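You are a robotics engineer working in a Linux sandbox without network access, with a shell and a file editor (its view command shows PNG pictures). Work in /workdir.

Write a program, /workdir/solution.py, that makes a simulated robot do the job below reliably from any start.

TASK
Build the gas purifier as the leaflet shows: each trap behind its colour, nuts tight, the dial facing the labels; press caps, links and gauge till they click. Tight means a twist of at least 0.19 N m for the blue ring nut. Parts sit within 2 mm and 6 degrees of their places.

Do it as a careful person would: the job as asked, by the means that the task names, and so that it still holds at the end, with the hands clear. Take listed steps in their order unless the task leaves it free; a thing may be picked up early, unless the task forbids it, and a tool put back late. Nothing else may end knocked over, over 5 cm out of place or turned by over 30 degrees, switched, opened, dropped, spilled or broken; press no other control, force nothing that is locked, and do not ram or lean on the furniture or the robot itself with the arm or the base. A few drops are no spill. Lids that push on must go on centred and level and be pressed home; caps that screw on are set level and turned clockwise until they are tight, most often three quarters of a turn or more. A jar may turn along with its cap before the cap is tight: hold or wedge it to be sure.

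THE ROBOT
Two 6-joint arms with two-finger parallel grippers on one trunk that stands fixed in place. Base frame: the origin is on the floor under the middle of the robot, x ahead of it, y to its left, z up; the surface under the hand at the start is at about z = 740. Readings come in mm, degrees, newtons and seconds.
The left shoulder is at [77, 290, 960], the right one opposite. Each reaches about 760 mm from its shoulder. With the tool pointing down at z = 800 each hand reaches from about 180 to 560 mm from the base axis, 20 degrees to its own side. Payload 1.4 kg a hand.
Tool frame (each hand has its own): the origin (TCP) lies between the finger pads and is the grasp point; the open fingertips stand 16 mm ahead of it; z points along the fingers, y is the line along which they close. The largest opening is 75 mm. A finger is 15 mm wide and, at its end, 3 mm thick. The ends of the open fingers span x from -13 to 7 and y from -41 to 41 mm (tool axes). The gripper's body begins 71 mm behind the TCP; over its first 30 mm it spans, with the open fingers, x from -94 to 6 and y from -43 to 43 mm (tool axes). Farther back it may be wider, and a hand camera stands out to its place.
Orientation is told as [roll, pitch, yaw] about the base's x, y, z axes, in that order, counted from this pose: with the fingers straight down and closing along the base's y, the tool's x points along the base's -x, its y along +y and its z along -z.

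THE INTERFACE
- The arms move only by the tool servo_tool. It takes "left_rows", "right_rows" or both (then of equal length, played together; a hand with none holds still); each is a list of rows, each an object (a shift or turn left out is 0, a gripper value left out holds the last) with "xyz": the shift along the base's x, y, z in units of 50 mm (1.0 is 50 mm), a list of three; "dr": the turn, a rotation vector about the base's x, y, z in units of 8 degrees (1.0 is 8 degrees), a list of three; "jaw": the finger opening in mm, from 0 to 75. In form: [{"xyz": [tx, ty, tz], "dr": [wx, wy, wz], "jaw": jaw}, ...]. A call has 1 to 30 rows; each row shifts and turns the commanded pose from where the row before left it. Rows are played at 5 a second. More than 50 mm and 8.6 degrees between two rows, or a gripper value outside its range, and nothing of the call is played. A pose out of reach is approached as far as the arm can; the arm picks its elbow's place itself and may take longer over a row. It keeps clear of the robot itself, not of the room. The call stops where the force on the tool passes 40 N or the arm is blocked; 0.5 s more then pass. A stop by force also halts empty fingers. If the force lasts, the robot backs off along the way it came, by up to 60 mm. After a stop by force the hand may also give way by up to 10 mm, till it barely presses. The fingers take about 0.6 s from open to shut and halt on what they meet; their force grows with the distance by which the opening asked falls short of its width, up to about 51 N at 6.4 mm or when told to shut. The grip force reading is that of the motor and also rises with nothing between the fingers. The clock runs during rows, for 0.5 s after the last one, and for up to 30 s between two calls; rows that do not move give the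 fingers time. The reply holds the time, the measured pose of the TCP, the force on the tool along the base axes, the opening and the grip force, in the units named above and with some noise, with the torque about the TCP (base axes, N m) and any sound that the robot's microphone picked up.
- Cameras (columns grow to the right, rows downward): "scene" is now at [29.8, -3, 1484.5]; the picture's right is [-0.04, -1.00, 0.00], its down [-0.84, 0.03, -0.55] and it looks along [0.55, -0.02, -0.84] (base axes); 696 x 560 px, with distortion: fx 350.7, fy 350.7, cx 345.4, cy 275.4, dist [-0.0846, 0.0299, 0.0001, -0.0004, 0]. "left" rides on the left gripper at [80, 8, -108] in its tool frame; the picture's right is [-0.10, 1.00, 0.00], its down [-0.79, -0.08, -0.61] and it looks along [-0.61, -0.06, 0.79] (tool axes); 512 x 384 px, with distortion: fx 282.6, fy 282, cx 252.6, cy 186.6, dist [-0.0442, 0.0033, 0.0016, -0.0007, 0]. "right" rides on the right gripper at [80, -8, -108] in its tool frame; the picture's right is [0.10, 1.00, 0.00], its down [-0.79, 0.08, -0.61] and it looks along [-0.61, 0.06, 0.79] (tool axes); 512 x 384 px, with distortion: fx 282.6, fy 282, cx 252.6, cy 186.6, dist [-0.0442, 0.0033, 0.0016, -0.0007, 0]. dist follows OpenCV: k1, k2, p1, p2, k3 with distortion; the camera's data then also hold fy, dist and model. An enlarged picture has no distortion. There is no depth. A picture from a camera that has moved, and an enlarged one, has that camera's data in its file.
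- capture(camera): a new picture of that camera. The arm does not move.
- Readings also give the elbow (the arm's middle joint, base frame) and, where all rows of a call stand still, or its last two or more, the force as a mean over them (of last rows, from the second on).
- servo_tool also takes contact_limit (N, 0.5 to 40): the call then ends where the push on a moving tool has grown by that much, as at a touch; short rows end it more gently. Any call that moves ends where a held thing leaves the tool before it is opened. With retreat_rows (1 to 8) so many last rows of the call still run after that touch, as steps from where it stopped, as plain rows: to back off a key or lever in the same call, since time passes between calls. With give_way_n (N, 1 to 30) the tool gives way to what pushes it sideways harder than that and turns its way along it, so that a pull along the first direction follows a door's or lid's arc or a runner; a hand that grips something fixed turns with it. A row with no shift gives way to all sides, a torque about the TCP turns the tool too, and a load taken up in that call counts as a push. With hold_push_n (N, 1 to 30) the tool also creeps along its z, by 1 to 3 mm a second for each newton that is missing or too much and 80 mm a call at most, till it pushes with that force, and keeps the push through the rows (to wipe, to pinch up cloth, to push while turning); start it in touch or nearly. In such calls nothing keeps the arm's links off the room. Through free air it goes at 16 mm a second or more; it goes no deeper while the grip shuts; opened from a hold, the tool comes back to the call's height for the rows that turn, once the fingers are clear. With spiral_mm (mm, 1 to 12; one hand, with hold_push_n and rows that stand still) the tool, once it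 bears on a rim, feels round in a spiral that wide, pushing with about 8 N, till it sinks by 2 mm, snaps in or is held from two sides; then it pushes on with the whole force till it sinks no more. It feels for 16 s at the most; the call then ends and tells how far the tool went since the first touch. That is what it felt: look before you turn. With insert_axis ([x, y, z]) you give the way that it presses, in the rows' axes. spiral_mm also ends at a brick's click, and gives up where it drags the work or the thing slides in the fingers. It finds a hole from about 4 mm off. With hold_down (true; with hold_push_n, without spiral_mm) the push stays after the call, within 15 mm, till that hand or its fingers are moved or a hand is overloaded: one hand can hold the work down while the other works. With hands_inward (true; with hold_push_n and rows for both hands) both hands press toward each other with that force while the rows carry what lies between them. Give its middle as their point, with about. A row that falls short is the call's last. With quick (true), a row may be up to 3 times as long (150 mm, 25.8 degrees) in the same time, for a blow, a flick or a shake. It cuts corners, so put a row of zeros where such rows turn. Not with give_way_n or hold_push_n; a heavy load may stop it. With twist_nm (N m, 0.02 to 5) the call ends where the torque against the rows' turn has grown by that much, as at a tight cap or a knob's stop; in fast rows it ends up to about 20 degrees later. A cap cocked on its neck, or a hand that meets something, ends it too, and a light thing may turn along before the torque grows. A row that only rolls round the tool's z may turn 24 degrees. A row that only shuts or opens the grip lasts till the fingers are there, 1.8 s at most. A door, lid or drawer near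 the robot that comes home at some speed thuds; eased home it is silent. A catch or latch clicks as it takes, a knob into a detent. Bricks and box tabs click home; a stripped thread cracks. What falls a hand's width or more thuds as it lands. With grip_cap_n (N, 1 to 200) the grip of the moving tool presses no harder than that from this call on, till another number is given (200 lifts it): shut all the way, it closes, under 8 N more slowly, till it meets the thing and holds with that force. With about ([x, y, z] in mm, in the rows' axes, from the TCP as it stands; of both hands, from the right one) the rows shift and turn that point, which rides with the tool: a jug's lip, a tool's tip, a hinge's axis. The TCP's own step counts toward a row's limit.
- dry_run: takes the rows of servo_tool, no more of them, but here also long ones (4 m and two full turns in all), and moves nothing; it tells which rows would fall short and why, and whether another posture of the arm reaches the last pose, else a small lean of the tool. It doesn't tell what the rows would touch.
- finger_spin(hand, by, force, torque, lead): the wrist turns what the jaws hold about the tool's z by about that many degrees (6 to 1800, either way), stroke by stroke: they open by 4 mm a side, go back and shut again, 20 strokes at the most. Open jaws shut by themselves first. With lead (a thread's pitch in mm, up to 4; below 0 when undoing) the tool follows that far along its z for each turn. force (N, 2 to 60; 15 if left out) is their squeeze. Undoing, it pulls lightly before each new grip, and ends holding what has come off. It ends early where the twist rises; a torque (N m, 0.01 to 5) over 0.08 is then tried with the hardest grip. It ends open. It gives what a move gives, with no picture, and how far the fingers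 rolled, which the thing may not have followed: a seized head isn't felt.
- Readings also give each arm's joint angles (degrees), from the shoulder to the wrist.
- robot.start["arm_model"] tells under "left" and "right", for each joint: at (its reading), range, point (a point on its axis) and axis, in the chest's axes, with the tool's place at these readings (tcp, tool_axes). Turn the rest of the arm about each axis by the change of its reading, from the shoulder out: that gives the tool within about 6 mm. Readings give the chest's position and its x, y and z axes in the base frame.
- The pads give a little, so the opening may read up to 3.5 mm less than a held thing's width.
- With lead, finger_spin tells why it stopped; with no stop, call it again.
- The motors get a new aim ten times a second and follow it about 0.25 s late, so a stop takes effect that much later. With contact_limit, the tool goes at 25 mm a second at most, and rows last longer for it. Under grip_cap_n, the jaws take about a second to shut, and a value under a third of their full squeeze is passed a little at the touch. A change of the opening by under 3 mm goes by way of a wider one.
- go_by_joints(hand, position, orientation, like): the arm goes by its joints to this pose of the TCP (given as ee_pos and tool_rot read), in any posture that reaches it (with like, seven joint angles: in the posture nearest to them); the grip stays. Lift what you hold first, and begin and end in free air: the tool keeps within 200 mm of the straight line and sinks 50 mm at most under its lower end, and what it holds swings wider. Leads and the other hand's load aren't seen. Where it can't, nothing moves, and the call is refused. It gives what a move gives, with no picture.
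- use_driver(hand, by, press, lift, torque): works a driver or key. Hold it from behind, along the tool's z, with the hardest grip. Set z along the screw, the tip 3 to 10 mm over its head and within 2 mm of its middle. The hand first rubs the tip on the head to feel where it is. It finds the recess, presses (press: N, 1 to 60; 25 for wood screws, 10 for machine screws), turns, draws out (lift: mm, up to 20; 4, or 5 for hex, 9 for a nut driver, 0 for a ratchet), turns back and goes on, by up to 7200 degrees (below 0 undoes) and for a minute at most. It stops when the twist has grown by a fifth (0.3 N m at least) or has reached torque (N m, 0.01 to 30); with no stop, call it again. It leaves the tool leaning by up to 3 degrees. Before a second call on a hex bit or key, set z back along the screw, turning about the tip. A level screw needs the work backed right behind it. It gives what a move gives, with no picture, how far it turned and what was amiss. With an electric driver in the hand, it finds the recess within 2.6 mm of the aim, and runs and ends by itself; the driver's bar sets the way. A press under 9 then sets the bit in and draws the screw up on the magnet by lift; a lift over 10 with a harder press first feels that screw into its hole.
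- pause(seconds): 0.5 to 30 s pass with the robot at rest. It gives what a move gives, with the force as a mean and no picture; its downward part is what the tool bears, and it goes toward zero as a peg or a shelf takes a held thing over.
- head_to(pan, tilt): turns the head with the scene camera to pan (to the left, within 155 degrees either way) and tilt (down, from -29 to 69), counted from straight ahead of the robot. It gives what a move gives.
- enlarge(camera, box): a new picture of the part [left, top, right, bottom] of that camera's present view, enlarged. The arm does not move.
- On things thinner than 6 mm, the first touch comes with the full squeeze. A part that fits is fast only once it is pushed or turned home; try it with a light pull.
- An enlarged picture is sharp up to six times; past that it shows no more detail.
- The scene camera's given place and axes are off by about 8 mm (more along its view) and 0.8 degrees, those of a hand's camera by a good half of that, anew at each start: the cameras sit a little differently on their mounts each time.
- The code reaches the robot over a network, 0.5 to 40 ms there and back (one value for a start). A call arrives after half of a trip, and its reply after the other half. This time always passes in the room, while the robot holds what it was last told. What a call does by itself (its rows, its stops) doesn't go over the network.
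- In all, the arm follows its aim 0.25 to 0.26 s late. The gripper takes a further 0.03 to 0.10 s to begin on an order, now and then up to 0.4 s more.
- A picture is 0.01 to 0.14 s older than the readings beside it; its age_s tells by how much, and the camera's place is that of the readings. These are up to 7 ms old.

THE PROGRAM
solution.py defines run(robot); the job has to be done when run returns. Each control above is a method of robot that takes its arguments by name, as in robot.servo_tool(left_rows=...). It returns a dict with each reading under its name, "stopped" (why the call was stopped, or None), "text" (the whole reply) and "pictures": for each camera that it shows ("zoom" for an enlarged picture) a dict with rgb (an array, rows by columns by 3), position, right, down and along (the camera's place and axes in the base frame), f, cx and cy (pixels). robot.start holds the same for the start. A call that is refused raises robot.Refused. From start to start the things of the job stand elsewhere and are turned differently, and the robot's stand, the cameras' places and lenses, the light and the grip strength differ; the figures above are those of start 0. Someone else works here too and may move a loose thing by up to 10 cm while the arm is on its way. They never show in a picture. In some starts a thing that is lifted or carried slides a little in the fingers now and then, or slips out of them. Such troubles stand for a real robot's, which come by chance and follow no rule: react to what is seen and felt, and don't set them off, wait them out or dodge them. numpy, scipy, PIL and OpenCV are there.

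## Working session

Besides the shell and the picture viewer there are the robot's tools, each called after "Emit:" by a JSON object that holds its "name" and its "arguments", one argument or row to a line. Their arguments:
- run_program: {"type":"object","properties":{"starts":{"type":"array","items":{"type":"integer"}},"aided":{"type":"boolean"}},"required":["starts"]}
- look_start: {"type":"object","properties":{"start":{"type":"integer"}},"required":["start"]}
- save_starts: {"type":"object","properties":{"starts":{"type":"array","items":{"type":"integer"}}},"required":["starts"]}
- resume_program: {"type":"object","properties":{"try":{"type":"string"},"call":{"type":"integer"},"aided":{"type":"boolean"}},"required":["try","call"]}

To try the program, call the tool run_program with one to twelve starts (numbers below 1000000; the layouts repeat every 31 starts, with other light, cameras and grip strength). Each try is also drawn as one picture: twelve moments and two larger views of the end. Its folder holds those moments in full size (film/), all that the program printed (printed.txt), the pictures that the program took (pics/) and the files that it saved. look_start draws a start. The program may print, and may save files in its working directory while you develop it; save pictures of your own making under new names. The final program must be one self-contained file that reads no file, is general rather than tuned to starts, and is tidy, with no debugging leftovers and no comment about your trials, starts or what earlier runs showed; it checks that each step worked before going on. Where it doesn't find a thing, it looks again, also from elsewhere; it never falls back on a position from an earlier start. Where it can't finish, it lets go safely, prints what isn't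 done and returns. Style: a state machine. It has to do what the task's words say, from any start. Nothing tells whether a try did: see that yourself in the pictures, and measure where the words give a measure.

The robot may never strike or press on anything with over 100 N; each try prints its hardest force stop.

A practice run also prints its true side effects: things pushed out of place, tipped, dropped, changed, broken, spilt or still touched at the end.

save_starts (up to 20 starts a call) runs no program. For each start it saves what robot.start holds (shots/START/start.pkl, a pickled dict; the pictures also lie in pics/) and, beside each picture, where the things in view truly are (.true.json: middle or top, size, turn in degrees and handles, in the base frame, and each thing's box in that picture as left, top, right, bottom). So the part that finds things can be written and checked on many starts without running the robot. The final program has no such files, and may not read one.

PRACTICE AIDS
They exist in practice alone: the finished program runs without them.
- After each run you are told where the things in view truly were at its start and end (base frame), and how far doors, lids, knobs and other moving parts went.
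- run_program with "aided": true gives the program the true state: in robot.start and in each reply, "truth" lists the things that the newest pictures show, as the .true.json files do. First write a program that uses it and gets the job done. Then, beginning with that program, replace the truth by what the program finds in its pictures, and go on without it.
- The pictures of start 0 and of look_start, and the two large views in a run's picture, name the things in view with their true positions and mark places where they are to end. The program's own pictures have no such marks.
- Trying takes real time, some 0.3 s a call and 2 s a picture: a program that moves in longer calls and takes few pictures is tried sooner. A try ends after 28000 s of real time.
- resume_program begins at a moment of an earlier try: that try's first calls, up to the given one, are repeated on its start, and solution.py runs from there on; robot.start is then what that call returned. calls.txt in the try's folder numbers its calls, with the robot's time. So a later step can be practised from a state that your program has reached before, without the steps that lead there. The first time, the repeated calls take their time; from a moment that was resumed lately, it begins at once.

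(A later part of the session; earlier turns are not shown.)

```bash
cd /workdir && cat src/50_things.py; cat dev/x_fit.py; cat dev/hook.py
```

```text
# ---------------------------------------------------------------- the things of the job

SOCKETS = [(x, 26.0) for x in (-84.0, 0.0, 84.0)]
PORTS = [(x, -30.0) for x in (-108.0, -59.0, -25.0, 25.0, 59.0)]
KNOB = (108.0, -30.0)
HOLDERS = [(87.6, y) for y in (83.2, 49.2, 9.3, -24.7, -80.2)]
POSTS = [(-71.5, y) for y in (-76.0, 0.0, 76.0)]
DIAL, HAND_EYE = 41.8 * EZ, np.array([80.0, 0, -108])
PLATE_TOP, RIM, BOARD_TOP, SEAL_POST = 20.0, 35.0, 8.0, 15.0
LINK_LYING, LINK_PROPPED = 101.5, 78.0


def drum(radius, z0, z1, at=np.eye(4)):
    """A solid to keep clear of: its pose, the half sides of its core, its rounding and its half height."""
    return at @ shift(0, 0, (z0 + z1) / 2), 0.0, 0.0, radius, (z1 - z0) / 2


def slab(half_x, half_y, z0, z1, at=np.eye(4)):
    return at @ shift(0, 0, (z0 + z1) / 2), half_x, half_y, 0.0, (z1 - z0) / 2


def pinch(point, pad, pitch, closing=np.eye(4)):
    """The tool's pose on a thing: the pad's point lies on its point, and the hand leans about the closing line."""
    return shift(point) @ closing @ leaning_hand(0, pitch) @ shift(-np.asarray(pad, float))


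class Kind:
    """A kind of thing: how it looks and may rest, the room it takes, and its grasps (pose, width, cost)."""

    def __init__(self, name, colour, shape, solids, grasps=(), symmetry=36, rests=()):
        self.name, self.colour, self.shape, self.solids = name, colour, shape, solids
        self.grasps, self.widths, self.costs = (np.array([grasp[i] for grasp in grasps]) for i in range(3))
        self.turns = np.array([spin(EZ, 2 * np.pi * i / symmetry) for i in range(symmetry)])
        self.round = symmetry > 2
        self.rests = [np.eye(4)] + [spin(axis, angle * DEG) for axis, angle in rests]
        rolls = [spin(EZ, angle * DEG) for angle in range(360)] if self.round else self.turns
        self.ups = np.array([(rest @ roll)[2, :3] for rest in self.rests for roll in rolls])
        skin = np.vstack([shape.outline(1e4 * axis)[0] for axis in np.eye(3)])
        self.corners = skin[ConvexHull(skin, qhull_options="QJ").vertices]
        self.middle = self.corners[:, 2].max() / 2 * EZ
        self.radius = norm(self.corners - self.middle, axis=1).max()
        self.girth = norm(self.corners[:, :2], axis=1).max()
        self.core = np.outer((0.4, 1, 1.6), self.middle)

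    def postures(self, step):
        """The ways it may rest on a level floor, turned in steps of about so many mm at its ends."""
        found = []
        for rest in self.rests:
            span = 2 * np.pi / (len(self.turns) if abs(rest[2, 2]) > 0.99 else 1)
            count = 1 if span < 1 else int(span * self.radius / step) + 1
            found += [spin(EZ, span * i / count) @ rest for i in range(count)]
        return found

    def tilts(self):
        """Turns about its middle by up to 26 degrees, in steps of a few mm at its ends."""
        step = (4.3 if self.round else 5.2) / self.radius
        ticks = step * np.arange(-6, 7)
        vectors = np.stack(np.meshgrid(ticks, ticks, [0.0] if self.round else ticks), -1).reshape(-1, 3)
        return [about(self.middle, turn(vector)) for vector in vectors if norm(vector) < 26 * DEG]


class Thing:
    def __init__(self, kind, T, merit=0.0):
        self.kind, self.pose, self.merit, self.examined = kind, T, merit, False

    @property
    def upright(self):
        return self.pose[2, 2] > np.cos(3 * DEG)

    @property
    def on_pins(self):
        return self.upright and self.kind in (LINK, GAUGE)

    @property
    def righting(self):
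        """The turn that would bring it to its nearest rest on a level floor."""
        return swing(self.pose[:3, :3] @ self.kind.ups[(self.kind.ups @ self.pose[2, :3]).argmax()], EZ)

    @property
    def lean(self):
        return norm(turn_of(self.righting))

    @property
    def likelihood(self):
        """Things mostly stand upright, less often lie, and seldom lean far."""
        return (1.0 if self.pose[2, 2] > 0.9 else 0.87) - 0.06 * (self.lean > 3 * DEG) - 0.3 * self.lean ** 2

    @property
    def reversed(self):
        """Its pose when it is turned end for end, or back to front."""
        return self.pose @ about(self.kind.middle, turn(np.pi * (EY if self.kind.round else EZ)))

    @property
    def body(self):
        return self.kind.shape, self.pose

    @property
    def solids(self):
        return [(self.pose @ at, *size) for at, *size in self.kind.solids]

    @property
    def middle(self):
        return carry(self.pose, self.kind.middle)

    @property
    def corners(self):
        return carry(self.pose, self.kind.corners)


PITCHES = np.radians([-135, -112, -90, -70, -58, -48, -38, -28, -15,
                      0, 8, 16, 24, 31, 38, 44, 48.5, 54, 62, 72, 90, 110, 132])


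def rim_grasps(width, middle, rise, depths):
    """Grasps across a flat round thing, nearer to the face that the hand comes from; a flat hand reaches deeper."""
    return [(pinch((middle + rise * np.sign(np.cos(pitch).round(3))) * EZ,
                   (1 + 3 * np.sin(2 * pitch), 0, np.interp(abs(np.sin(pitch)), (0.68, 0.8), depths)), pitch), width, 0.0)
            for pitch in PITCHES]


def tube_grasps(width):
    places = [(45 + 28 * np.cos(pitch), pitch, 0.0) for pitch in PITCHES] + [(79, pitch * DEG, 1.0) for pitch in (62, 70, 74)]
    return [(pinch(z * EZ, (-1, 0, 3 + 5 * abs(np.sin(pitch))), pitch), width, cost) for z, pitch, cost in places]


def tip_grasps(width, lowest):
    """Grasps with the very ends of the fingers, which come down to a height on the thing."""
    grasps = []
    for pitch in PITCHES[np.abs(PITCHES) < 55 * DEG]:
        T = pinch((0, 0, 0), (1 + 3.5 * np.sin(pitch), 0, 13), pitch)
        grasps.append((shift(0, 0, lowest - carry(T, [(7, 0, TIP), (-4, 0, TIP)])[:, 2].min()) @ T, width, 0.5 * (pitch < 0)))
    return grasps


def plate_kind():
    shape = Shape()
    shape.loop(rectangle(0, 0, 133.5, 66.6, PLATE_TOP), 8)
    shape.hull(block((-133.5, -66.6, 0), (133.5, 66.6, PLATE_TOP)))
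    for x, y in SOCKETS:
        shape.turned([(21.65, RIM), (18.85, RIM), (21.65, PLATE_TOP), (18.8, 27.8), (3.4, 37.8)],
                     [(21.65, PLATE_TOP, RIM), (4, 28, 37)],
                     [(21.55, 18.9, 27, RIM), (21.55, 0, PLATE_TOP, 27.8), (4, 0, 27.8, 37)], shift(x, y, 0))
        shape.loop(rectangle(x, -56, 32, 6.9, PLATE_TOP), 4)
    for x, y in PORTS:
        shape.turned([(7.1, 32), (4.4, 32), (7.1, PLATE_TOP)], [(7.1, PLATE_TOP, 32)], [(7.1, 0, PLATE_TOP, 32)],
                     shift(x, y, 0))
    shape.turned([(13, 44.4)], [], [(13.5, 0, 32, 43.9), (9, 0, PLATE_TOP, 32)], shift(*KNOB, 0))
    shape.paint("red", [(8, 44.4)], shift(*KNOB, 0))
    for corner in rectangle(0, 0, 124.9, 58, 0):
        shape.ring(3, PLATE_TOP, shift(corner))
    solids = [slab(135, 68, 0, PLATE_TOP), slab(151, 9, 0, 19, shift(0, -30, 0)), drum(17, 20, 49, shift(*KNOB, 0))]
    solids += [drum(7, 20, 32, shift(*port, 0)) for port in PORTS] + [drum(21.6, 20, RIM, shift(*at, 0)) for at in SOCKETS]
    return Kind("plate", "red", shape, solids, symmetry=1)


def board_kind(posts, holders):
    shape = Shape().paint("light", [(60, BOARD_TOP), (105, BOARD_TOP)])
    for corners in rectangle(0, 0, 124.3, 114.3, BOARD_TOP), rectangle(0, 0, 124.3, 114.3, 0):
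        shape.loop(corners, 7)
    shape.loop(rectangle(-116.6, 0, 5.8, 45, BOARD_TOP), 4)
    shape.hull(block((-124.3, -114.3, 0), (124.3, 114.3, BOARD_TOP)))
    for x, y in holders:
        shape.turned([(7, 20), (3.5, 20), (7, BOARD_TOP)], [(7, BOARD_TOP, 20)], [(7, 0, BOARD_TOP, 20)], shift(x, y, 0))
    return Kind("board", "light", shape, [slab(125, 115, 0, BOARD_TOP)]
                + [drum(10, BOARD_TOP, SEAL_POST, shift(x, y, 0)) for x, y in posts]
                + [drum(7, BOARD_TOP, 20, shift(x, y, 0)) for x, y in holders], symmetry=1)


def add_fitting(shape, at, across, top):
    """A pin below a hexagon."""
    shape.turned([(2.7, 0)], [(3, 1, 10)], [(3, 0, 0.8, 10), (2.7, 0, 0, 1)], at)
    a = np.radians(np.arange(30, 390, 60))
    low, high = (carry(at, np.c_[across * np.cos(a), across * np.sin(a), z + 0 * a]) for z in (10, top))
    shape.loop(low, 2)
    shape.loop(high, 2)
    shape.hull(np.vstack([low, high]))
    for p, q in zip(low, high):
        shape.line(p, q, 1.7)


def link_kind():
    shape = Shape()
    a = np.radians(np.arange(0, 91, 15))
    for side in (-1, 1):
        add_fitting(shape, shift(17 * side, 0, 0), 6.45, 20.8)
        way = np.vstack([(17, 0, 20.8), np.c_[8 + 9 * np.cos(a), 0 * a, 28 + 9 * np.sin(a)], (0, 0, 37)]) * (side, 1, 1)
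        for p, q in zip(way, way[1:]):
            shape.flank(p, q, 3.07, 1.2)
            shape.tube(p, q, 2.95)
            shape.paint("copper", [(2.9, 0)], pose(swing(EZ, q - p), (p + q) / 2))
    grasps = [(pinch((x, 0, 18), (1 - 2.5 * np.sin(2 * pitch), 0, 12.5), pitch, spin(EZ, np.pi / 2)), width, cost)
              for x, width, cost in ((0, 45, 0.3), (-17, 11, 3), (17, 11, 3))
              for pitch in PITCHES if cost < 1 or abs(pitch) > 40 * DEG]
    grasps += [(pinch((0, 0, 37), (1 + 3 * np.sin(pitch), 0, 14.5), pitch, spin(EX, LINK_LYING * DEG) @ spin(EZ, half)), 6, 2)
               for pitch in PITCHES[np.abs(PITCHES) < 50 * DEG] for half in (0, np.pi)]
    grasps += [(pinch((0, 0, 37), (0.5, 0, 11), pitch, spin(EX, lean)), 6, 0.3 * pitch ** 2)
               for pitch in np.radians([-30, -15, 0, 15, 30, 45, 54, 60]) for lean in np.radians(range(-30, 31, 10))]
    return Kind("link", "copper", shape, [slab(22.6, 6.4, 0, 21), slab(20, 3, 21, 40)], grasps, 2, [(EX, LINK_LYING)])


def gauge_kind():
    shape = Shape()
    add_fitting(shape, np.eye(4), 7.45, 23)
    case, needle = shift(DIAL) @ spin(EX, np.pi / 2), shift(DIAL - 12.2 * EY) @ spin(EY, 46 * DEG)
    shape.turned([(18.4, -10.9), (19.8, -9.4), (20.05, 8.1), (20, 11.9), (17.65, 12)], [(19.8, -9.4, 8)],
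                 [(18.4, 0, -10.9, 8), (19.75, 0, -9.3, 11.9)], case)
    for side in (-0.4, 0.4):
        shape.line(*carry(needle, [(side, 0, 1), (side, 0, -14)]), 1.2)
    shape.paint("black", [(12, -10.9), (19.8, -4)], case).paint("pale", [(9, 12), (13, 12)], case)
    shape.paint("copper", [(7, 14)])
    ways = [(np.eye(4), 23, 6, 0)]
    ways += [(spin(EY, lean * DEG) @ spin(EZ, np.pi / 2), 40, 0, 0.2 + abs(lean) / 25) for lean in range(-30, 31, 15)]
    grasps = []
    for (closing, width, rise, cost), half, pitch in product(ways, (0, np.pi), PITCHES):
        T = pinch(DIAL + rise * np.cos(pitch) * EZ, (0, 0, 9), pitch, spin(EZ, half) @ closing)
        blind = shape.hides(shape.points[shape.points[:, 2] < 1], carry(T, HAND_EYE)).all()
        grasps.append((T, width, cost + blind * (0.4 if rise else 1.2)))
    return Kind("gauge", "black", shape, [drum(7.4, 0, 24), drum(20, -11, 12, case)], grasps, 1,
                [(EX, -90), (EY, 65), (EY, -65), (EX, 90)])


def trap_kind(colour):
    shape = Shape().turned([(4.3, 0), (18, 0), (18, 3), (15, 3), (14.75, 7.3), (14.95, 82.1), (14.95, 87.9), (13, 90)],
                           [(14.7, 8, 82), (14.95, 82, 88)],
                           [(18, 0, 0, 3), (14.7, 0, 0, 88), (14.95, 0, 82.1, 87.9), (13, 0, 80, 90)])
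    shape.paint(colour, [(14.7, z) for z in (20, 35, 50, 65)]).paint("pale", [(8, 90), (17, 3)])
    return Kind(f"{colour} trap", colour, shape, [drum(18, 0, 3), drum(15, 0, 90)], tube_grasps(30),
                rests=[(EY, 92), (EY, 180)])


def sleeve_kind():
    shape = Shape(clear=True).turned([(20.35, 0.1), (20.35, 2.4), (17.4, 89.8), (15.55, 89.8), (15.55, 0)], [], [])
    shape.paint("clear", [(9, z) for z in (6, 25, 45, 65, 84)]).flank(4 * EZ, 90 * EZ, 17.66, 1.1)
    return Kind("sleeve", "clear", shape, [drum(20.5, 0, 3), drum(18, 0, 90)], tube_grasps(36),
                rests=[(EY, 92), (EY, 180)])


def seal_kind():
    shape = Shape().turned([(18, 4.2), (18, 0.8), (5.3, 5), (4.5, 4.2), (4.5, 0.8)], [(18, 0.8, 4.2)],
                           [(18, 4.5, 0.8, 4.2), (17.2, 5.3, 0, 5)])
    return Kind("seal", "red", shape.paint("red", [(9, 5), (14, 5)]), [drum(18, 0, 5)], tip_grasps(36, 2.1),
                rests=[(EY, 90)])


def nut_kind():
    shape = Shape().turned([(28.2, 0.5), (28.2, 16.4), (27.05, 18), (18.5, 18), (18.5, 14), (22.5, 0)], [(28.25, 1, 16)],
                           [(28.1, 22.5, 0, 16.4), (27, 18.5, 14, 18)])
    return Kind("nut", "blue", shape.paint("blue", [(23, 18), (25.5, 0), (28.1, 9)]), [drum(28.3, 0, 18)],
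                rim_grasps(56, 9, 3, (11, 8)), rests=[(EY, 90), (EY, 180)])


def cap_kind():
    shape = Shape().turned([(21.4, 0.2), (21.4, 11.4), (20, 13), (18.2, 0)], [(21.33, 1, 11)],
                           [(21.4, 18.2, 0, 11.4), (20, 0, 9, 13)])
    return Kind("cap", "black", shape.paint("black", [(8, 13), (16, 13), (21.4, 6), (8, 9)]), [drum(21.5, 0, 13)],
                rim_grasps(43, 6.5, 1.5, (12, 12)), rests=[(EY, 90), (EY, 180)])


PLATE, SEAL, SLEEVE, NUT, CAP = plate_kind(), seal_kind(), sleeve_kind(), nut_kind(), cap_kind()
LINK, GAUGE = link_kind(), gauge_kind()
TRAPS = [trap_kind(colour) for colour in ("orange", "green", "black")]
BOARDS = board_kind(POSTS, []), board_kind([], HOLDERS)
SOCKET = Kind("socket", "grey", Shape().turned([(21.6, 20), (21.6, RIM)], [], []), [drum(21.6, 20, RIM)],
              tip_grasps(43, 24))
STOP=lambda b:b.setbacks>4 or b.link.readings['time']>900
_N['again']=0;_N['towers']=0;_choose=Builder.choose
@patch(Scene)
def room(old,s,*w):
    r=old(s,*w)
    if _N['towers']: r.solids=r.solids+[x for st in leaflet()[2:5] for j in st for x in Thing(j.kind,s.plate.pose@j.seat).solids]
    return r
@patch(Builder)
def preparation(old,b):
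    m=old(b);_N['towers']=b.prepared;return m
def choose(b):
    for job in sum(b.steps[:5],[]): job.done=True
    job=b.steps[6][0]
    if job.done and _N['again']<5:
        _N['again']+=1;t=job.thing;b.scene.fitted.remove(t);b.scene.loose.append(t);t.examined=True;job.thing,job.done=None,False
        GAUGE.costs[b.move.grasp]+=3
        if _N['again']==1: GAUGE.costs[GAUGE.widths<30]+=1.5
    return _choose(b)
Builder.choose=choose
@patch(Arm)
def play(old,a,*x,**k):
    old(a,*x,**k);b=_N.get('b')
    if _N['state'] in('release','press'): log('    r',_N['state'],sd(screw_of(a.tool@b.grip@inverse(b.move.goal),a.tool[:3,3])),a.gap,a.reading('ft_force'),a.reading('moment')*10)


# ======== development hooks (not part of the final program)
import pickle,time,traceback,resource,sys,os
np.set_printoptions(precision=1,suppress=True,linewidth=200)
_f=open('log.txt','w');_N=dict(calls=0,pic=0,state='',fit=None,sight=None)
def log(*a): print(*[f'{x:.2f}' if isinstance(x,(float,np.floating)) else x for x in a],file=_f,flush=True)
def sd(d): return f'{d[:3]}{d[3:]/DEG}'
def pitch_of(T): return int(round(np.arccos(np.clip(-T[2,2],-1,1))/DEG))
def tilt_of(T): return int(round(np.arccos(np.clip(T[2,2],-1,1))/DEG))
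def shot(v,pts,tag,k=1.5):
    im=cv2.resize(v.rgb,None,fx=k,fy=k,interpolation=cv2.INTER_CUBIC)
    for u,w in np.clip((v.project(pts)+.5)*k-.5,-99,9999): cv2.circle(im,(int(u*16),int(w*16)),9,(255,255,0),-1,cv2.LINE_AA,4)
    _N['pic']+=1;os.makedirs('v',exist_ok=True);cv2.imwrite(f'v/{_N["pic"]:03d}_{_N["state"]}_{tag}.jpg',im[...,::-1],[1,85]);return f'#{_N["pic"]}'
def patch(cls):
    def deco(fn):
        old=getattr(cls,fn.__name__);setattr(cls,fn.__name__,lambda *a,**k:fn(old,*a,**k))
    return deco
@patch(Link)
def call(old,s,name,**k):
    _N['calls']+=1;r=old(s,name,**k)
    for l in r['text'].splitlines():
        if l.startswith('heard'): log('  !',l)
    if r['stopped']: log('  ! STOP',r['stopped'])
    for l in r['text'].splitlines():
        if 'out of reach' in l: log('  ! REACH',l[:300])
    for a in('left','right'):
        F=norm(r.get(a+'_ft_force',[0]))
        if F>16 and name=='servo_tool' and a+'_rows' in k and _N['state'] not in('press','slide'): log('  ! force',a,r[a+'_ft_force'])
    return r
_seek=seek
def keep(v,b,T,who):
    t=b.move.thing;os.makedirs('d',exist_ok=True);pickle.dump(dict(png=cv2.imencode('.png',v.rgb)[1],f=v.f,centre=v.centre,pose=v.pose,kind=t.kind.name,T=T,tool=b.move.arm.tool,gap=b.move.arm.gap,who=who),open(f'd/{_N["pic"]+1:03d}.pkl','wb'))
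def seek(sightings,pivot,prior,count=3):
    f=_seek(sightings,pivot,prior,count);who=sys._getframe(1).f_code.co_name;v,P,_=sightings[0];P=carry(f.motion,P)
    if who in('follow_plate','support'): return f
    if who=='locate': who=sys._getframe(2).f_code.co_name
    if who=='see_load': _N['sight'].append((f,v));return f
    if who=='absorb' and sys._getframe(3).f_code.co_name=='find_goal' and f.score>.4: _N['fit']+=f' fix{f.score:.2f}/{f.count}';return f
    if who in('approach','check'): keep(v,_N['b'],f.motion@_N['b'].move.thing.pose,who)
    log('  ',f'{shot(v,P,who)} {who} {f.score:.2f}/{f.count} {sd(screw_of(f.motion,pivot))}')
    return f
@patch(Builder)
def see_load(old,b,anew=False):
    first=anew
    _N['sight']=[];g=b.grip;r=old(b,first);f,v=max(_N['sight'],key=lambda s:s[0].score*s[0].count)
    if first: keep(v,b,b.load.pose,'see_load')
    _N['fit']=f'{shot(v,visible_edges(v,[b.load.body])[0],"load")} {f.score:.2f}/{f.count}'
    if first: log('   see_load',_N['fit'],sd(screw_of(b.grip@inverse(g),9*EZ)),true_of(b,b.load.pose,b.load.kind))
    return r
@patch(Scene)
def find_flange(old,s,v,t):
    T=t.pose;old(s,v,t)
    if T is not t.pose: log('   FLIPPED',shot(v,visible_edges(v,[t.body])[0],'flip'))
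def true_of(b,T,kind):
    c=carry(T,kind.middle);tr=b.link.readings.get('truth',[]);ts=[t for t in tr if all(w in t['name'] for w in kind.name.split()) and ('cap' in t['name'])==(kind is CAP)];p=[t for t in tr if 'plate' in t['name']]
    if not ts or not p: return ''
    M=b.scene.plate.pose@inverse(pose(turn(EZ*p[0]['yaw']*DEG),p[0]['centre'][:2]+[740]));t=min(ts,key=lambda t:norm(carry(M,t['centre'])-c));return f'true{carry(M,t["centre"])-c}{t["tilt"]}'
@patch(Builder)
def miss(old,b):
    d=old(b);log('   miss',sd(d),_N['fit'],'F',b.move.arm.reading('ft_force'),true_of(b,b.load.pose,b.load.kind));return d
@patch(Arm)
def play(old,a,*x,**k):
    old(a,*x,**k);b=_N.get('b')
    if VERBOSE and _N['state']=='grasp': m=b.move;log('    g',sd(screw_of(inverse(m.tool)@a.tool,np.zeros(3))),a.gap,a.reading('ft_force'),true_of(b,a.tool@inverse(m.thing.kind.grasps[m.grasp]),m.thing.kind))
@patch(Builder)
def press(old,b):
    r=old(b)
    if 'truth' in b.link.readings: d=b.miss();a=b.move.arm;log('   HOME',b.load.kind.name,a.side,b.move.grasp,d[:3]@(a.tool@a.mount)[:3,:3])
    return r
@patch(Builder)
def note(old,b,state,e): log('SETBACK',state.name,str(e)[:75]+f' gap{b.move.arm.gap if b.move else 0}' if isinstance(e,Setback) else 'CRASH '+traceback.format_exc()[-700:]);return old(b,state,e)
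@patch(Scene)
def update(old,s,screens):
    was=list(s.loose);P=s.plate.pose;old(s,screens);d=screw_of(s.plate.pose@inverse(P),s.plate.middle)
    ch=[f'-{t.kind.name}({t.merit:.2f})' for t in was if t not in s.loose]+[f'+{t.kind.name}{t.middle.round()}/{tilt_of(t.pose)}({t.merit:.2f})' for t in s.loose if t not in was]
    log('   plate',s.plate.merit,sd(d) if norm(d[:3])>1 or abs(d[5])>.01 else '',*ch,'MISSING'*bool(s.missing()),*[k.name for k in s.missing()],shot(s.view,visible_edges(s.view,s.landmarks())[0],'head',1))
@patch(Scene)
def reconsider(old,s,v,t):
    a=f'{t.middle}/{tilt_of(t.pose)}({t.merit:.2f})';old(s,v,t);log('   reconsider',a,f'{t.middle}/{tilt_of(t.pose)}({t.merit:.2f})',shot(v,visible_edges(v,[t.body])[0],'recon'))
def _ids(link): return {**{k:v for k,v in globals().items() if isinstance(v,(type,Kind))},**{f'T{i}':k for i,k in enumerate([*TRAPS,*BOARDS])},'link':link}
def save(b):
    ids={id(v):k for k,v in _ids(b.link).items()};v,b.scene.view=b.scene.view,None;os.makedirs('s',exist_ok=True)
    for k in('tensor','field','colours'): b.scene.head.__dict__.pop(k,0)
    class P(pickle.Pickler):
        def persistent_id(s,o): return ids.get(id(o))
    with open(f's/{_N["calls"]}.pkl','wb') as f: P(f).dump((b,_N['state']))
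    b.scene.view=v
def restore(path,link):
    ids=_ids(link)
    class U(pickle.Unpickler):
        def persistent_load(s,k): return ids[k]
    return U(open(path,'rb')).load()
def _wrap(name):
    old=getattr(Builder,name)
    def new(b):
        _N['state']=name;_N['b']=b;log(name.upper(),f'c{_N["calls"]} t{b.link.readings["time"]:.0f}')
        if name in('look','carry'): save(b)
        if name=='choose' and STOP(b): return State.END
        r=old(b);m=b.move
        if name=='choose' and r in(State.APPROACH,State.CARRY,State.TIGHTEN): log('MOVE',m.thing.kind.name,m.arm.side,f'cost{m.cost:.1f} g{m.grasp}',m.thing.middle.round(),f'p{pitch_of(m.tool)}>{pitch_of(m.goal@m.thing.kind.grasps[m.grasp])}','seat' if m.job else 'table',m.goal[:3,3].round(),f'stroke{m.stroke/DEG:.0f}'*bool(m.stroke))
        if name=='grasp': log('   gap',m.arm.gap)
        if name=='tighten': log('   turned',m.job.turned/DEG,true_of(b,m.thing.pose,NUT))
        if name=='calibrate': log('  ',*[a.offsets/DEG for a in b.arms])
        return r
    setattr(Builder,name,new)
for _s in State:
    if _s is not State.END: _wrap(_s.name.lower())
STOP=lambda b:False
RESUME=None;VERBOSE=0
def run(robot):
    cv2.setNumThreads(1)
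    try:
        if RESUME:
            robot.start['pictures']={c:robot.capture(camera=c)['pictures'][c] for c in('left','right','scene')}
            b,st=restore(RESUME,Link(robot));_N['calls']=int(RESUME.split('/')[-1][:-4])+3;b.run(State[st.upper()])
        else: Builder(robot).run()
    except Exception: log('CRASH',traceback.format_exc()[-900:])
    log('END cpu',time.process_time(),'MB',resource.getrusage(0).ru_maxrss//1024)
```

```bash
cd /workdir && grep -c "pop" runs/040*/log.txt; grep -B14 -m2 "pop" runs/040_start93/log.txt | cut -c1-170 | head -60
```

```text
runs/040_start108/log.txt:5
runs/040_start109/log.txt:5
runs/040_start111/log.txt:5
runs/040_start117/log.txt:11
runs/040_start84/log.txt:8
runs/040_start89/log.txt:6
runs/040_start91/log.txt:5
runs/040_start93/log.txt:11
runs/040_start95/log.txt:13
runs/040_start99/log.txt:5
MOVE link right cost2.9 g90 [ 356. -300.  760.] p20>20 seat [496. -53. 762.] 
APPROACH c92 t110
   #21 absorb 0.62/1506 [ 0.5 -2.  -1.1][-0.3  0.2  0.2]
   #22 approach 0.70/161 [ 0.3  0.3 -1.3][ 0.3 -0.3  0.1]
GRASP c98 t121
   gap 5.30
CARRY c103 t129
   see_load #23 0.64/89 [ 2.  -0.  -3.1][ 9.4 -0.5 -0. ] 
INSERT c107 t132
   miss [-0.8  1.  13.8][-0.2 -0.3  0.4] #24 0.65/93 fix0.79/615 F [ 0.   0.6 -1. ] 
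  ! heard: snap
RELEASE c111 t138
    r release [-0.7 -0.2  1.3][0.3 0.8 0. ] 5.30 [-2.4 -0.9  2.9] [ 1.1 -0.3  0. ]
    r release [-3.9 -1.6 -9.2][-0.2  1.7  0.1] 18.60 [-0.9 -1.4 -0.2] [-0.1 -0.1  0.4]
  ! heard: pop
    r release [-3.6 -0.1  3.6][-0.   1.4  0.2] 18.60 [ 1.9  0.4 -0.3] [-0.2  0.2 -0.2]
    r release [-3.6 -0.1  3.6][-0.   1.4  0.2] 18.60 [ 1.9  0.4 -0.3] [-0.2  0.2 -0.2]
    r release [-2.8  0.1 28.9][-0.1  1.7  0.2] 18.60 [-0.3 -0.3 -0.4] [ 0.4 -0.4  0.2]
CHECK c115 t143
   #25 absorb 0.75/797 [-0.5  1.4  0.8][ 0.1 -0.   0.1]
SETBACK CHECK the link has popped out gap18.6
```

```bash
cd /workdir && cat src/60_scene.py
```

```text
# ---------------------------------------------------------------- finding the things

STOCK = {SEAL: 3, **{trap: 1 for trap in TRAPS}, SLEEVE: 3, NUT: 3, CAP: 3, LINK: 2, GAUGE: 1}
CELL, REACH, SHARP_FOCUS = 3.0, 880.0, 1300.0


def best_of(things, count=1):
    return sorted(things, key=lambda thing: -thing.merit)[:count]


def grid(reach, step, rise=0.0):
    ticks = [step * np.arange(-(size // step), size // step + 1) for size in (reach, reach, rise)]
    return np.stack(np.meshgrid(*ticks), -1).reshape(-1, 3)


def top_down(view, mask, low, high, z, cell):
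    """A mask of the view as seen from straight above a level: rows along x, columns along y."""
    xs, ys = (np.arange(low[i], high[i], cell) for i in range(2))
    points = np.stack(np.meshgrid(xs, ys, [z], indexing="ij"), -1)[:, :, 0]
    return cv2.remap(np.uint8(255) * (mask > 0), view.project(points).astype(np.float32), None, cv2.INTER_NEAREST)


def cover(mask, view, points, value, width=0):
    """Fills the outline of the points in a mask of the view."""
    if (carry(inverse(view.pose), points)[:, 2] > 20).all():
        hull = cv2.convexHull(view.project(points).astype(np.int32))
        cv2.fillConvexPoly(mask, hull, value)
        cv2.polylines(mask, [hull], True, value, max(width, 1))


class Scene:
    """Where the table, the plate, the boards and the parts are, as far as the cameras have shown it."""

    def __init__(self, link):
        self.link = link
        self.head, self.view, self.earlier, self.correction = None, None, None, np.eye(4)
        self.outline, self.low, self.high = np.zeros((4, 3)), np.zeros(2), np.zeros(2)
        self.plate, self.boards, self.furniture = None, [], []
        self.loose, self.held, self.fitted, self.suspects = [], [], [], []

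    def things(self, *without):
        return [thing for thing in [self.plate, *self.boards, *self.loose, *self.fitted] if thing and thing not in without]

    def landmarks(self, *without):
        return [thing.body for thing in self.things(*without)]

    def screens(self, view, thing):
        """The bodies that may hide a thing."""
        ray = unit(thing.middle - view.eye)
        return [other.body for other in self.things(thing)
                if norm(np.cross(other.middle - view.eye, ray)) < other.kind.radius + thing.kind.radius]

    def room(self, *without):
        floors = [slab(2000, 2000, 0, TABLE)] + [board.solids[0] for board in self.boards]
        return Room(floors, self.furniture + [solid for thing in self.things(*without)
                                              for solid in thing.solids[thing in self.boards:]])

    def missing(self):
        return [kind for kind, count in STOCK.items()
                if sum(thing.kind is kind for thing in self.things() + self.held) < count]

    def inside_table(self, points):
        """How far points lie inside the table's edge."""
        inward = unit(self.outline.mean(0) - (self.outline + np.roll(self.outline, 1, 0)) / 2)
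        return (points @ inward.T - np.sum(self.outline * inward, 1)).min(-1)

    def floor(self, points):
        """The height of the table, board or plate below each point."""
        height = np.full(len(points), TABLE)
        for thing in self.things(*self.loose, *self.fitted):
            T, half_x, half_y, _, half_z = thing.solids[0]
            height[(np.abs(carry(inverse(T), points)[:, :2]) < (half_x - 2, half_y - 2)).all(1)] = T[2, 3] + half_z
        return height

    def settled(self, view, thing):
        """The thing's pose, moved along the line of sight till it rests on what is below it."""
        ray = thing.middle - view.eye
        steps = np.outer(np.arange(-30, 30.1, 0.5), ray / ray[2])
        ends = thing.corners[np.argsort(thing.corners[:, 2])[:40]]
        points = np.vstack([ends, (ends + ends[::-1]) / 2]) + steps[:, None]
        floor = self.floor(points.reshape(-1, 3)).reshape(len(steps), -1)
        for board in self.boards[:thing.kind is SEAL]:
            for post, *_ in board.solids[1:]:
                floor[norm((thing.middle + steps - post[:3, 3])[:, :2], axis=1) < 12] = TABLE + SEAL_POST
        return shift(steps[np.argmax((points[..., 2] - floor).min(1) > -0.1)]) @ thing.pose

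    # ---- recognising one thing

    def paint_share(self, view, thing, screens):
        """The share of a thing's visible surface that has its colour, less that of the colour all round it."""
        shares = []
        for colour, points in thing.kind.shape.paints.items():
            points = carry(thing.pose, points)
            points = points[view.shows(points)]
            for shape, T in [thing.body, *screens, *view.screens]:
                points = points[~shape.hides(carry(inverse(T), points), carry(inverse(T), view.eye))]
            cols, rows = view.project(points).round().astype(int).T
            shares += [view.colours[colour][rows, cols]] * bool(len(points))
        if not shares:
            return 0.5
        share = np.average([np.mean(seen) for seen in shares], weights=[min(len(seen), 8) for seen in shares])
        grown = view.project(thing.corners + 4 * unit(thing.corners - thing.middle))
        hull = cv2.convexHull(grown.astype(np.float32))[:, 0]
        halo = view.on_level(np.vstack([np.linspace(a, b, int(norm(b - a) / 2) + 1, endpoint=False)
                                        for a, b in zip(hull, np.roll(hull, 1, 0))]), TABLE)
        cols, rows = view.project(halo[view.shows(halo) & (self.inside_table(halo) > 6)]).round().astype(int).T
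        spill = 1.5 * view.colours[thing.kind.colour][rows, cols].sum()
        spill += 4 * (thing.kind is GAUGE) * view.colours["copper"][rows, cols].sum()
        return share * (1 - (not thing.kind.shape.clear) * spill / len(halo))

    def match(self, views, thing, lean=0.03):
        """Fits a thing's pose to the views, letting it lean by so many degrees, and notes its merit from 0 to 1."""
        screens = [self.screens(view, thing) for view in views]
        prior = belief((5, 5, 0.1 + 0.3 * lean * (len(views) > 1)), (lean, lean, 12))
        if thing.kind.round:
            prior = prior + belief(1e3, (1e3, 1e3, 0.5), thing.pose[:3, :3])
        for widths in ((4, 2), (1.5, 0.9)):
            sightings = [(view, *visible_edges(view, [thing.body], near)) for view, near in zip(views, screens)]
            fit = align(sightings, thing.middle, prior, widths=widths)
            thing.pose = fit.motion @ thing.pose
            if thing.kind in STOCK and len(views) == 1:
                thing.pose = self.settled(views[0], thing)
        if len(views) > 1:
            fit.score = np.mean([align([sighting], thing.middle, belief(1, 0.3), fit.motion, (2, 0.9)).score
                                 for sighting in sightings])
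        painted = np.mean([self.paint_share(view, thing, near) for view, near in zip(views, screens)])
        seen = np.sqrt(fit.count / (sum(len(visible_edges(view.whole, [thing.body])[0]) for view in views) + 10))
        thing.merit = fit.score * seen * (0.2 + 0.8 * painted) * thing.likelihood
        return thing

    def guesses(self, views, kind, poses, shifts):
        """A thing for each pose, with the shift that suits it best; the likeliest first."""
        found = []
        for T in poses:
            votes = np.zeros(len(shifts))
            for view in views:
                points, tangents = visible_edges(view.whole, [(kind.shape, T)])
                if len(points) > 20:
                    tinted = view.tinted(kind.colour, carry(T, kind.shape.paints[kind.colour][::2]), shifts)
                    votes += view.votes(points, tangents, shifts) * (0.3 + tinted ** 2)
            found.append(Thing(kind, shift(shifts[votes.argmax()]) @ T, votes.max()))
        return best_of(found, len(found))

    def recognise(self, views, kind, spots, count):
        """The best fitting things of a kind near spots of the first view."""
        view, postures = views[0], kind.postures(7)
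        anchor, reach = kind.middle, 40 if kind is SLEEVE else 0.6 * kind.radius
        if kind is PLATE:
            anchor, reach = np.array([*KNOB, 44]), 8
        if kind in BOARDS:
            postures, reach = [spin(EZ, angle * DEG) for angle in np.arange(-4.5, 5, 1.5)], 60
        crowds = []
        for spot in spots:
            poses = []
            for T in postures:
                height = carry(T, anchor)[2] - (kind in STOCK) * carry(T, kind.corners)[:, 2].min()
                floor = self.floor(view.on_level([spot], TABLE + 4 + height))[0]
                poses.append(shift(view.on_level(spot, floor + height) - carry(T, anchor)) @ T)
            crowd = self.guesses(views, kind, poses, grid(reach, 2.5))
            many = 3 if kind in (LINK, GAUGE) else 1
            crowds.append(crowd[:5 * many] + [thing for thing in crowd[5 * many:] if thing.upright][:many])
        crowds.sort(key=lambda crowd: -crowd[0].merit * (0.6 if kind in STOCK and not self.plausible(crowd[0]) else 1))
        crowds = [[thing for thing in crowd if thing.merit >= 0.65 * abs(crowd[0].merit)] for crowd in crowds[:count]]
        return [best for crowd in crowds
                for best in best_of([self.match(views, thing) for thing in crowd])]

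    def leaning(self, views, thing):
        """The thing, or one that fits clearly better because it leans on something."""
        kind, tried = thing.kind, [copy(thing)]
        shifts = grid(7.5, 2.5, 12.5 * (len(views) > 1))
        ray = thing.middle - views[0].eye
        shifts[:, :2] += shifts[:, 2:] * ray[:2] / ray[2]
        for base in [thing.pose, thing.reversed][:1 if kind in (SEAL, LINK) else 2]:
            tried += self.guesses(views, kind, [base @ tilt for tilt in kind.tilts()], shifts)[:3]
        return best_of([self.match(views, other, 10) for other in tried] + [thing])[0]

    # ---- searching a picture

    def spots(self, view, mask, size, count, brink=False):
        """The places where a mask is densest over the table or its brink, on the scale of so many mm."""
        low, high = self.low - 60, (REACH, self.high[1] + 60)
        above = top_down(view, mask, low, high, TABLE, CELL)
        inside = self.inside_table(np.insert(low + CELL * np.stack(np.indices(above.shape), -1), 2, TABLE, -1))
        above[((inside > 9) == brink) | (inside < -36)] = 0
        for T, half_x, half_y, *_ in self.furniture:
            foot = (rectangle(*T[:2, 3], half_x + 9, half_y + 9, TABLE)[:, :2] - low) / CELL
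            cv2.fillConvexPoly(above, foot[:, ::-1].astype(np.int32), 0)
        above = cv2.GaussianBlur(above.astype(np.float32), (0, 0), size / CELL, borderType=cv2.BORDER_CONSTANT)
        rows, cols = np.nonzero((above == cv2.dilate(above, np.ones((9, 9)))) & (above > 8))
        order = np.argsort(-above[rows, cols])[:count]
        return view.project(np.c_[low + CELL * np.c_[rows, cols][order], np.full(len(order), TABLE)])

    def unexplained(self, view, changed):
        """The part of a picture that shows no known thing, nor the edge of a board or of the table."""
        free = np.full(view.rgb.shape[:2], 255, np.uint8)
        width = int(3 * view.f / (view.eye[2] - TABLE))

        def trace(points, tangents, thickness):
            ends = np.stack([view.project(points + side * 3 * tangents) for side in (-1, 1)], 1)
            cv2.polylines(free, ends.astype(np.int32), False, 0, thickness)

        rim = Shape()
        rim.loop(self.outline, 6)
        trace(*visible_edges(view, [(rim, np.eye(4))]), 3 * width)
        for board in self.boards:
            trace(*visible_edges(view, [board.body]), width)
            cover(free, view, carry(board.pose, rectangle(-117, 0, 6, 45, BOARD_TOP)), 0, width)
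        for T, half_x, half_y, rounding, half_z in self.furniture + self.plate.solids:
            size = np.array([half_x + rounding, half_y + rounding, half_z])
            cover(free, view, carry(T, block(-size, size)), 0, width)
        free |= changed
        pixels = np.argwhere(free[4::8, 4::8])[:, ::-1] * 8 + 4
        for shape, T in view.screens:
            ends = carry(inverse(T), view.eye + 2000 * view.rays(pixels))
            for col, row in pixels[shape.hides(ends, carry(inverse(T), view.eye), 2)]:
                free[row - 4:row + 4, col - 4:col + 4] = 0
        for thing in self.loose + self.fitted:
            if thing.kind.shape.clear:
                trace(*visible_edges(view, [thing.body]), width)
            else:
                cover(free, view, thing.corners, 0, width)
        return free

    def plausible(self, thing):
        """Whether a thing would be over the table and not inside another."""
        core = np.insert(carry(thing.pose, thing.kind.core), 3, 0.2 * thing.kind.middle[2], 1)
        return self.inside_table(thing.middle) > -5 and clearance(core, self.room(thing, *self.boards).solids) > -1

    def hints(self, view, kind, thorough):
        """The spots of a picture where a part of a kind may be."""
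        if kind.shape.clear:
            edgy = cv2.resize(cv2.inRange(norm(view.field, axis=2), 0.12, 9), view.size)
            grey = (view.colours["clear"] > view.colours["black"]) * view.free
            for board in self.boards:
                cover(grey, view, board.corners, 0)
            return np.vstack([self.spots(view, edgy, 14, 26), self.spots(view, grey, 14, 8),
                              self.spots(view, edgy, 14, 6 * thorough, True)])
        coloured = view.colours[kind.colour] * view.free
        spots = [self.spots(view, coloured, 8, 2 * STOCK[kind] + 6), self.spots(view, coloured, 8, 4 * thorough, True)]
        if kind is GAUGE and thorough:
            spots.append(self.spots(view, view.colours["copper"] * view.free, 5, 3))
        return np.vstack(spots)

    def search(self, whole, changed=0):
        """Adds the missing parts that a picture shows, the plainest ones first; returns what it only hints at."""
        found = []
        for least in (0.42, 0.3, 0.18):
            if not self.missing():
                break
            view, found = whole.only(self.unexplained(whole, changed)), []
            for kind in self.missing():
                spots = self.hints(view, kind, least < 0.4)
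                found += self.recognise([view], kind, spots, STOCK[kind] + (7 if kind.shape.clear else 2) + (least < 0.2))
            found = [self.leaning([view], thing) if 0.6 * least < thing.merit < 0.55 and not thing.kind.shape.clear
                     else thing for thing in found]
            for thing in best_of(found, len(found)):
                if thing.merit > least and thing.kind in self.missing() and self.plausible(thing):
                    self.loose.append(thing)
        return best_of([thing for thing in found if thing.kind in self.missing() and thing not in self.loose], len(found))

    def find_table(self, view):
        low, cell = np.array([60.0, -900]), 2.0
        above = top_down(view, view.colours["table"], low, (1300, 900), TABLE, cell)
        above = cv2.morphologyEx(above, cv2.MORPH_OPEN, np.ones((8, 8)))
        _, labels, stats, _ = cv2.connectedComponentsWithStats(cv2.morphologyEx(above, cv2.MORPH_CLOSE, np.ones((31, 31))))
        if len(stats) < 2:
            raise Setback("no table in view")
        cells = np.argwhere(labels == 1 + stats[1:, cv2.CC_STAT_AREA].argmax())
        corners = low + cell * cv2.boxPoints(cv2.minAreaRect(cells))
        self.outline = np.c_[corners, np.full(4, TABLE)]
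        self.low, self.high = corners.min(0), corners.max(0)

    def find_furniture(self, view):
        """Fences off the big things that stand at the back of the table, from their feet on."""
        cell, strip = 4.0, 8
        other = 255 - top_down(view, view.colours["table"], self.low, self.high, TABLE, cell)
        for thing in self.things():
            outline = view.on_level(view.project(thing.corners), TABLE)[:, :2]
            hull = cv2.convexHull(((outline - self.low) / cell)[:, ::-1].astype(np.int32))
            cv2.fillConvexPoly(other, hull, 0)
        other = cv2.morphologyEx(cv2.medianBlur(other, 13), cv2.MORPH_OPEN, np.ones((21, 21)), borderValue=0)
        self.furniture = []
        for first in range(0, other.shape[1], strip):
            rows = np.flatnonzero(other[:, first:first + strip].any(1))
            if len(rows):
                x, y = self.low + cell * np.array([rows[0], first + strip / 2])
                self.furniture.append(slab(200, cell * strip / 2, TABLE, TABLE + 300, shift(x + 198, y, 0)))

    def find_plate(self, view):
        """The plate's pose, found from its red knob."""
        bare = copy(self)
        bare.plate, bare.boards, bare.fitted = None, [], []
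        for plate in best_of(bare.recognise([view], PLATE, self.spots(view, view.colours["red"], 6, 8), 2)):
            if plate.merit > 0.22:
                return plate.pose
        raise Setback("the plate is not in view")

    def follow_plate(self, view):
        """How the plate has moved, with all that is built on it."""
        built, pivot = self.landmarks(*self.loose, *self.boards), self.plate.middle
        for mm, angles, least in (5, [0], 0.54), (40, range(-60, 61, 3), 0.33):
            fits = []
            for turning in [about(pivot, turn(angle * DEG * EZ)) for angle in angles]:
                edges = visible_edges(view, [(shape, turning @ T) for shape, T in built])
                fit = seek([(view, *edges)], pivot, belief((mm, mm, 0.001), (0.001, 0.001, 1.5)), 2)
                fits.append((fit.score, fit.motion @ turning))
            self.plate.merit, motion = max(fits, key=lambda fit: fit[0])
            if self.plate.merit > least:
                return motion
        return self.find_plate(view) @ inverse(self.plate.pose)

    def find_boards(self, view):
        light = view.colours["light"].astype(np.uint8)
        cover(light, view, self.plate.corners, 0)
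        found = [self.recognise([view], kind, self.spots(view, light, 60, 5), 4) for kind in BOARDS]
        pairs = [[a, b] for a in found[0] for b in found[1] if norm(a.middle - b.middle) > 225]
        self.boards = max(pairs, key=lambda pair: pair[0].merit + pair[1].merit, default=[])

    def level(self, view):
        """Corrects the head camera's height and tilt, so that the plate and the boards lie flat on the table."""
        information, pull = belief((0.01, 0.01, 12), (1, 1, 0.001)), np.zeros(6)
        for thing in self.things():
            fit = align([(view, *visible_edges(view, [thing.body]))], thing.middle, belief(20, 2), widths=(4, 2, 1, 1))
            weight = np.linalg.inv(np.linalg.inv(fit.information)[2:5, 2:5] + np.diag([0.7, 0.1 * DEG, 0.1 * DEG]) ** 2)
            rates = np.eye(6)
            rates[:3, 3:] = np.cross(np.eye(3), thing.middle - view.eye).T
            information += rates[2:5].T @ weight @ rates[2:5]
            pull -= rates[2:5].T @ weight @ screw_of(fit.motion, thing.middle)[2:5]
            thing.pose = fit.motion @ thing.pose
        motion = screw(np.linalg.solve(information, pull), view.eye)
        for thing in self.things():
            T = motion @ thing.pose
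            thing.pose = shift(*T[:2, 3], TABLE) @ spin(EZ, heading(T[:, 0]))
        view.pose, self.correction = motion @ view.pose, motion @ self.correction

    # ---- the head camera

    def photograph(self, screens=()):
        """Takes a sharp picture of the table, put together from enlarged parts."""
        head, scale = self.head, SHARP_FOCUS / self.head.f
        area = head.project(block((*self.low, TABLE), (REACH, self.high[1], TABLE + 70))).clip(0, head.size - 1)
        first, span = area.min(0), np.ptp(area, axis=0)
        counts = np.ceil(span * scale / (0.85 * head.size))
        middles = first + span * (np.argwhere(np.ones(counts.astype(int))) + 0.5) / counts
        tiles = [self.link.zoom("scene", head.pose, [head.eye + 100 * ray], scale) for ray in head.rays(middles)]
        width, height = (span * scale).astype(int) // 2 * 2
        right, down, along, position = head.given[:3].T
        cx, cy = (head.centre - first) * scale
        self.view = view = View(dict(rgb=np.zeros((height, width, 3), np.uint8), f=SHARP_FOCUS, cx=cx, cy=cy,
                                     right=right, down=down, along=along, position=position))
        for tile in [head] + tiles:
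            warp = view.lens @ view.given[:3, :3].T @ tile.given[:3, :3] @ np.linalg.inv(tile.lens)
            cv2.warpPerspective(tile.rgb, warp, (width, height), view.rgb, cv2.INTER_CUBIC, cv2.BORDER_TRANSPARENT)
        view.pose, view.screens = head.pose, list(screens)
        return view

    def survey(self):
        """Finds the table and all that is big on it."""
        self.link.call("head_to", pan=0, tilt=58)
        self.head, self.correction = self.link.zoom("scene", np.eye(4), [EZ], 1), np.eye(4)
        self.plate, self.boards, self.furniture = None, [], []
        self.find_table(self.head)
        view = self.photograph()
        self.plate = Thing(PLATE, self.find_plate(view))
        self.level(view)
        self.find_boards(view)
        self.level(view)
        self.head.pose = self.correction @ self.head.given
        self.find_table(self.head)
        self.find_furniture(self.head)

    def update(self, screens):
        """Looks whether all is still where it was and, if no arm screens the view, searches for what is not."""
        view = self.photograph(screens)
        motion = self.follow_plate(view)
        for thing in [self.plate, *self.fitted]:
            thing.pose = motion @ thing.pose
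        if min((self.match([view], board).merit for board in self.boards), default=0) < 0.15:
            self.boards = []
            self.find_boards(view)
        self.loose = [thing for thing in self.loose if self.still_there(view, thing)]
        if screens:
            return
        small = cv2.blur(view.rgb, (5, 5))[::2, ::2]
        changed = cv2.absdiff(small, small if self.earlier is None else self.earlier).max(2) > 14
        changed = cv2.morphologyEx(np.uint8(255) * changed, cv2.MORPH_OPEN, np.ones((3, 3)))
        changed = cv2.resize(cv2.dilate(changed, np.ones((11, 11))), view.size, interpolation=cv2.INTER_NEAREST)
        self.suspects = self.search(view, changed)
        if self.earlier is None or not self.missing():
            self.earlier = small.copy()

    def still_there(self, view, thing):
        """Checks a loose thing against a new picture and follows a small move; a hidden one counts as there."""
        seen = [len(visible_edges(view, [thing.body], screens)[0]) for screens in (self.screens(view, thing), ())]
        if seen[0] < max(0.4 * seen[1], 40):
            return True
        before, pixel = thing.pose, view.project(thing.middle)
        self.match([view], thing)
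        if norm(view.project(thing.middle) - pixel) < 2 and not thing.upright:
            thing.pose = before
        return thing.merit > 0.2

    # ---- a hand's camera

    def locate(self, view, thing, pivot, prior):
        """Fits a thing that is about where it is thought to be."""
        return seek([(view, *visible_edges(view, [thing.body], self.screens(view, thing)))], pivot, prior)

    def find_flange(self, view, thing):
        """Turns a tube end for end if the picture shows its flange at the other end."""
        def support(T):
            points, tangents = visible_edges(view, [(thing.kind.shape, T)], self.screens(view, thing))
            fit = seek([(view, points, tangents)], thing.middle, belief((3, 3, 1.2), 2.5))
            rim = norm(carry(inverse(T), points)[:, :2], axis=1) > thing.kind.girth - 1
            flange = align([(view, points[rim], tangents[rim])], thing.middle, belief(1, 0.3), fit.motion, (2, 1))
            return fit.score + flange.score + 0.05 * T[2, 2]

        if support(thing.reversed) > support(thing.pose):
            lean, thing.pose = thing.lean, thing.reversed
            if lean < 2 * DEG:
                thing.pose = about(thing.middle, thing.righting) @ thing.pose

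    def reconsider(self, view, thing):
        """Settles how a thing lies, from the head's picture and a hand's together."""
        views = [self.view, view]
        self.loose.remove(thing)
        found = self.recognise(views, thing.kind, [self.view.project(thing.middle)], 1) + [self.match(views, copy(thing))]
        best = self.leaning(views, best_of(found)[0])
        self.loose.append(thing)
        if best.lean < 7 * DEG and not np.ptp(self.floor(best.corners)):
            best.pose = about(best.middle, best.righting) @ best.pose
        if abs((self.settled(self.view, best) - best.pose)[2, 3]) < 5:
            best.pose = self.settled(self.view, best)
        thing.pose = min((best.pose @ T for T in thing.kind.turns), key=lambda T: norm(T[:3, :3] - thing.pose[:3, :3]))
        thing.merit = best.merit
```

```bash
cd /workdir && for f in runs/03[489]*/log.txt runs/040*/log.txt; do awk -v f=$f '/^[A-Z_]+ c[0-9]/{st=$1} /^MOVE/{k=$2} /heard/{ $1="";$2=""; n[st" "k" "$0]++} END{for(i in n) print i, n[i]}' $f; done | awk '{c=$NF; $NF=""; n[$0]+=c} END{for(i in n) print n[i], i}' | sort -k2 | cut -c1-120; cat S
```

```text
1 CARRY nut thud 
55 GRASP gauge pop 
8 GRASP gauge snap 
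2 GRASP link pop 
2 GRASP link snap 
24 INSERT cap snap 
48 INSERT gauge snap 
37 INSERT link snap 
27 PRESS cap snap 
31 PRESS gauge snap 
24 PRESS link snap 
1 RECOVER gauge pop 
1 RECOVER link pop 
9 RELEASE gauge pop 
3 RELEASE link pop 
1 SET_DOWN link thud 
#!/bin/sh
# S run: one summary per start
for d in /workdir/runs/$1_*; do s=${d##*/}; echo "== $s $(( ${s##*start} % 31 )) $(grep -v '^ *$' $d/printed.txt | tail -1 | cut -c1-200) moves $(grep -c ^MOVE $d/log.txt) dabs $(awk '/^INSERT/{f=1;n=-1;next} /^[A-Z]/{if(f)printf "%d ",n;f=0} /miss/{n++}' $d/log.txt)"; /workdir/L $s | awk '/^MOVE/{m=$2" "$3} /^[A-Z]* c[0-9]/{c=$2} /SETBACK|CRASH|Error|! force|heard/&&!/snap/{print " ",c,m,":",$0}' | cut -c1-150 | sed 's/SETBACK //;s/stopped in row//' | head -${2:-12}; done
```

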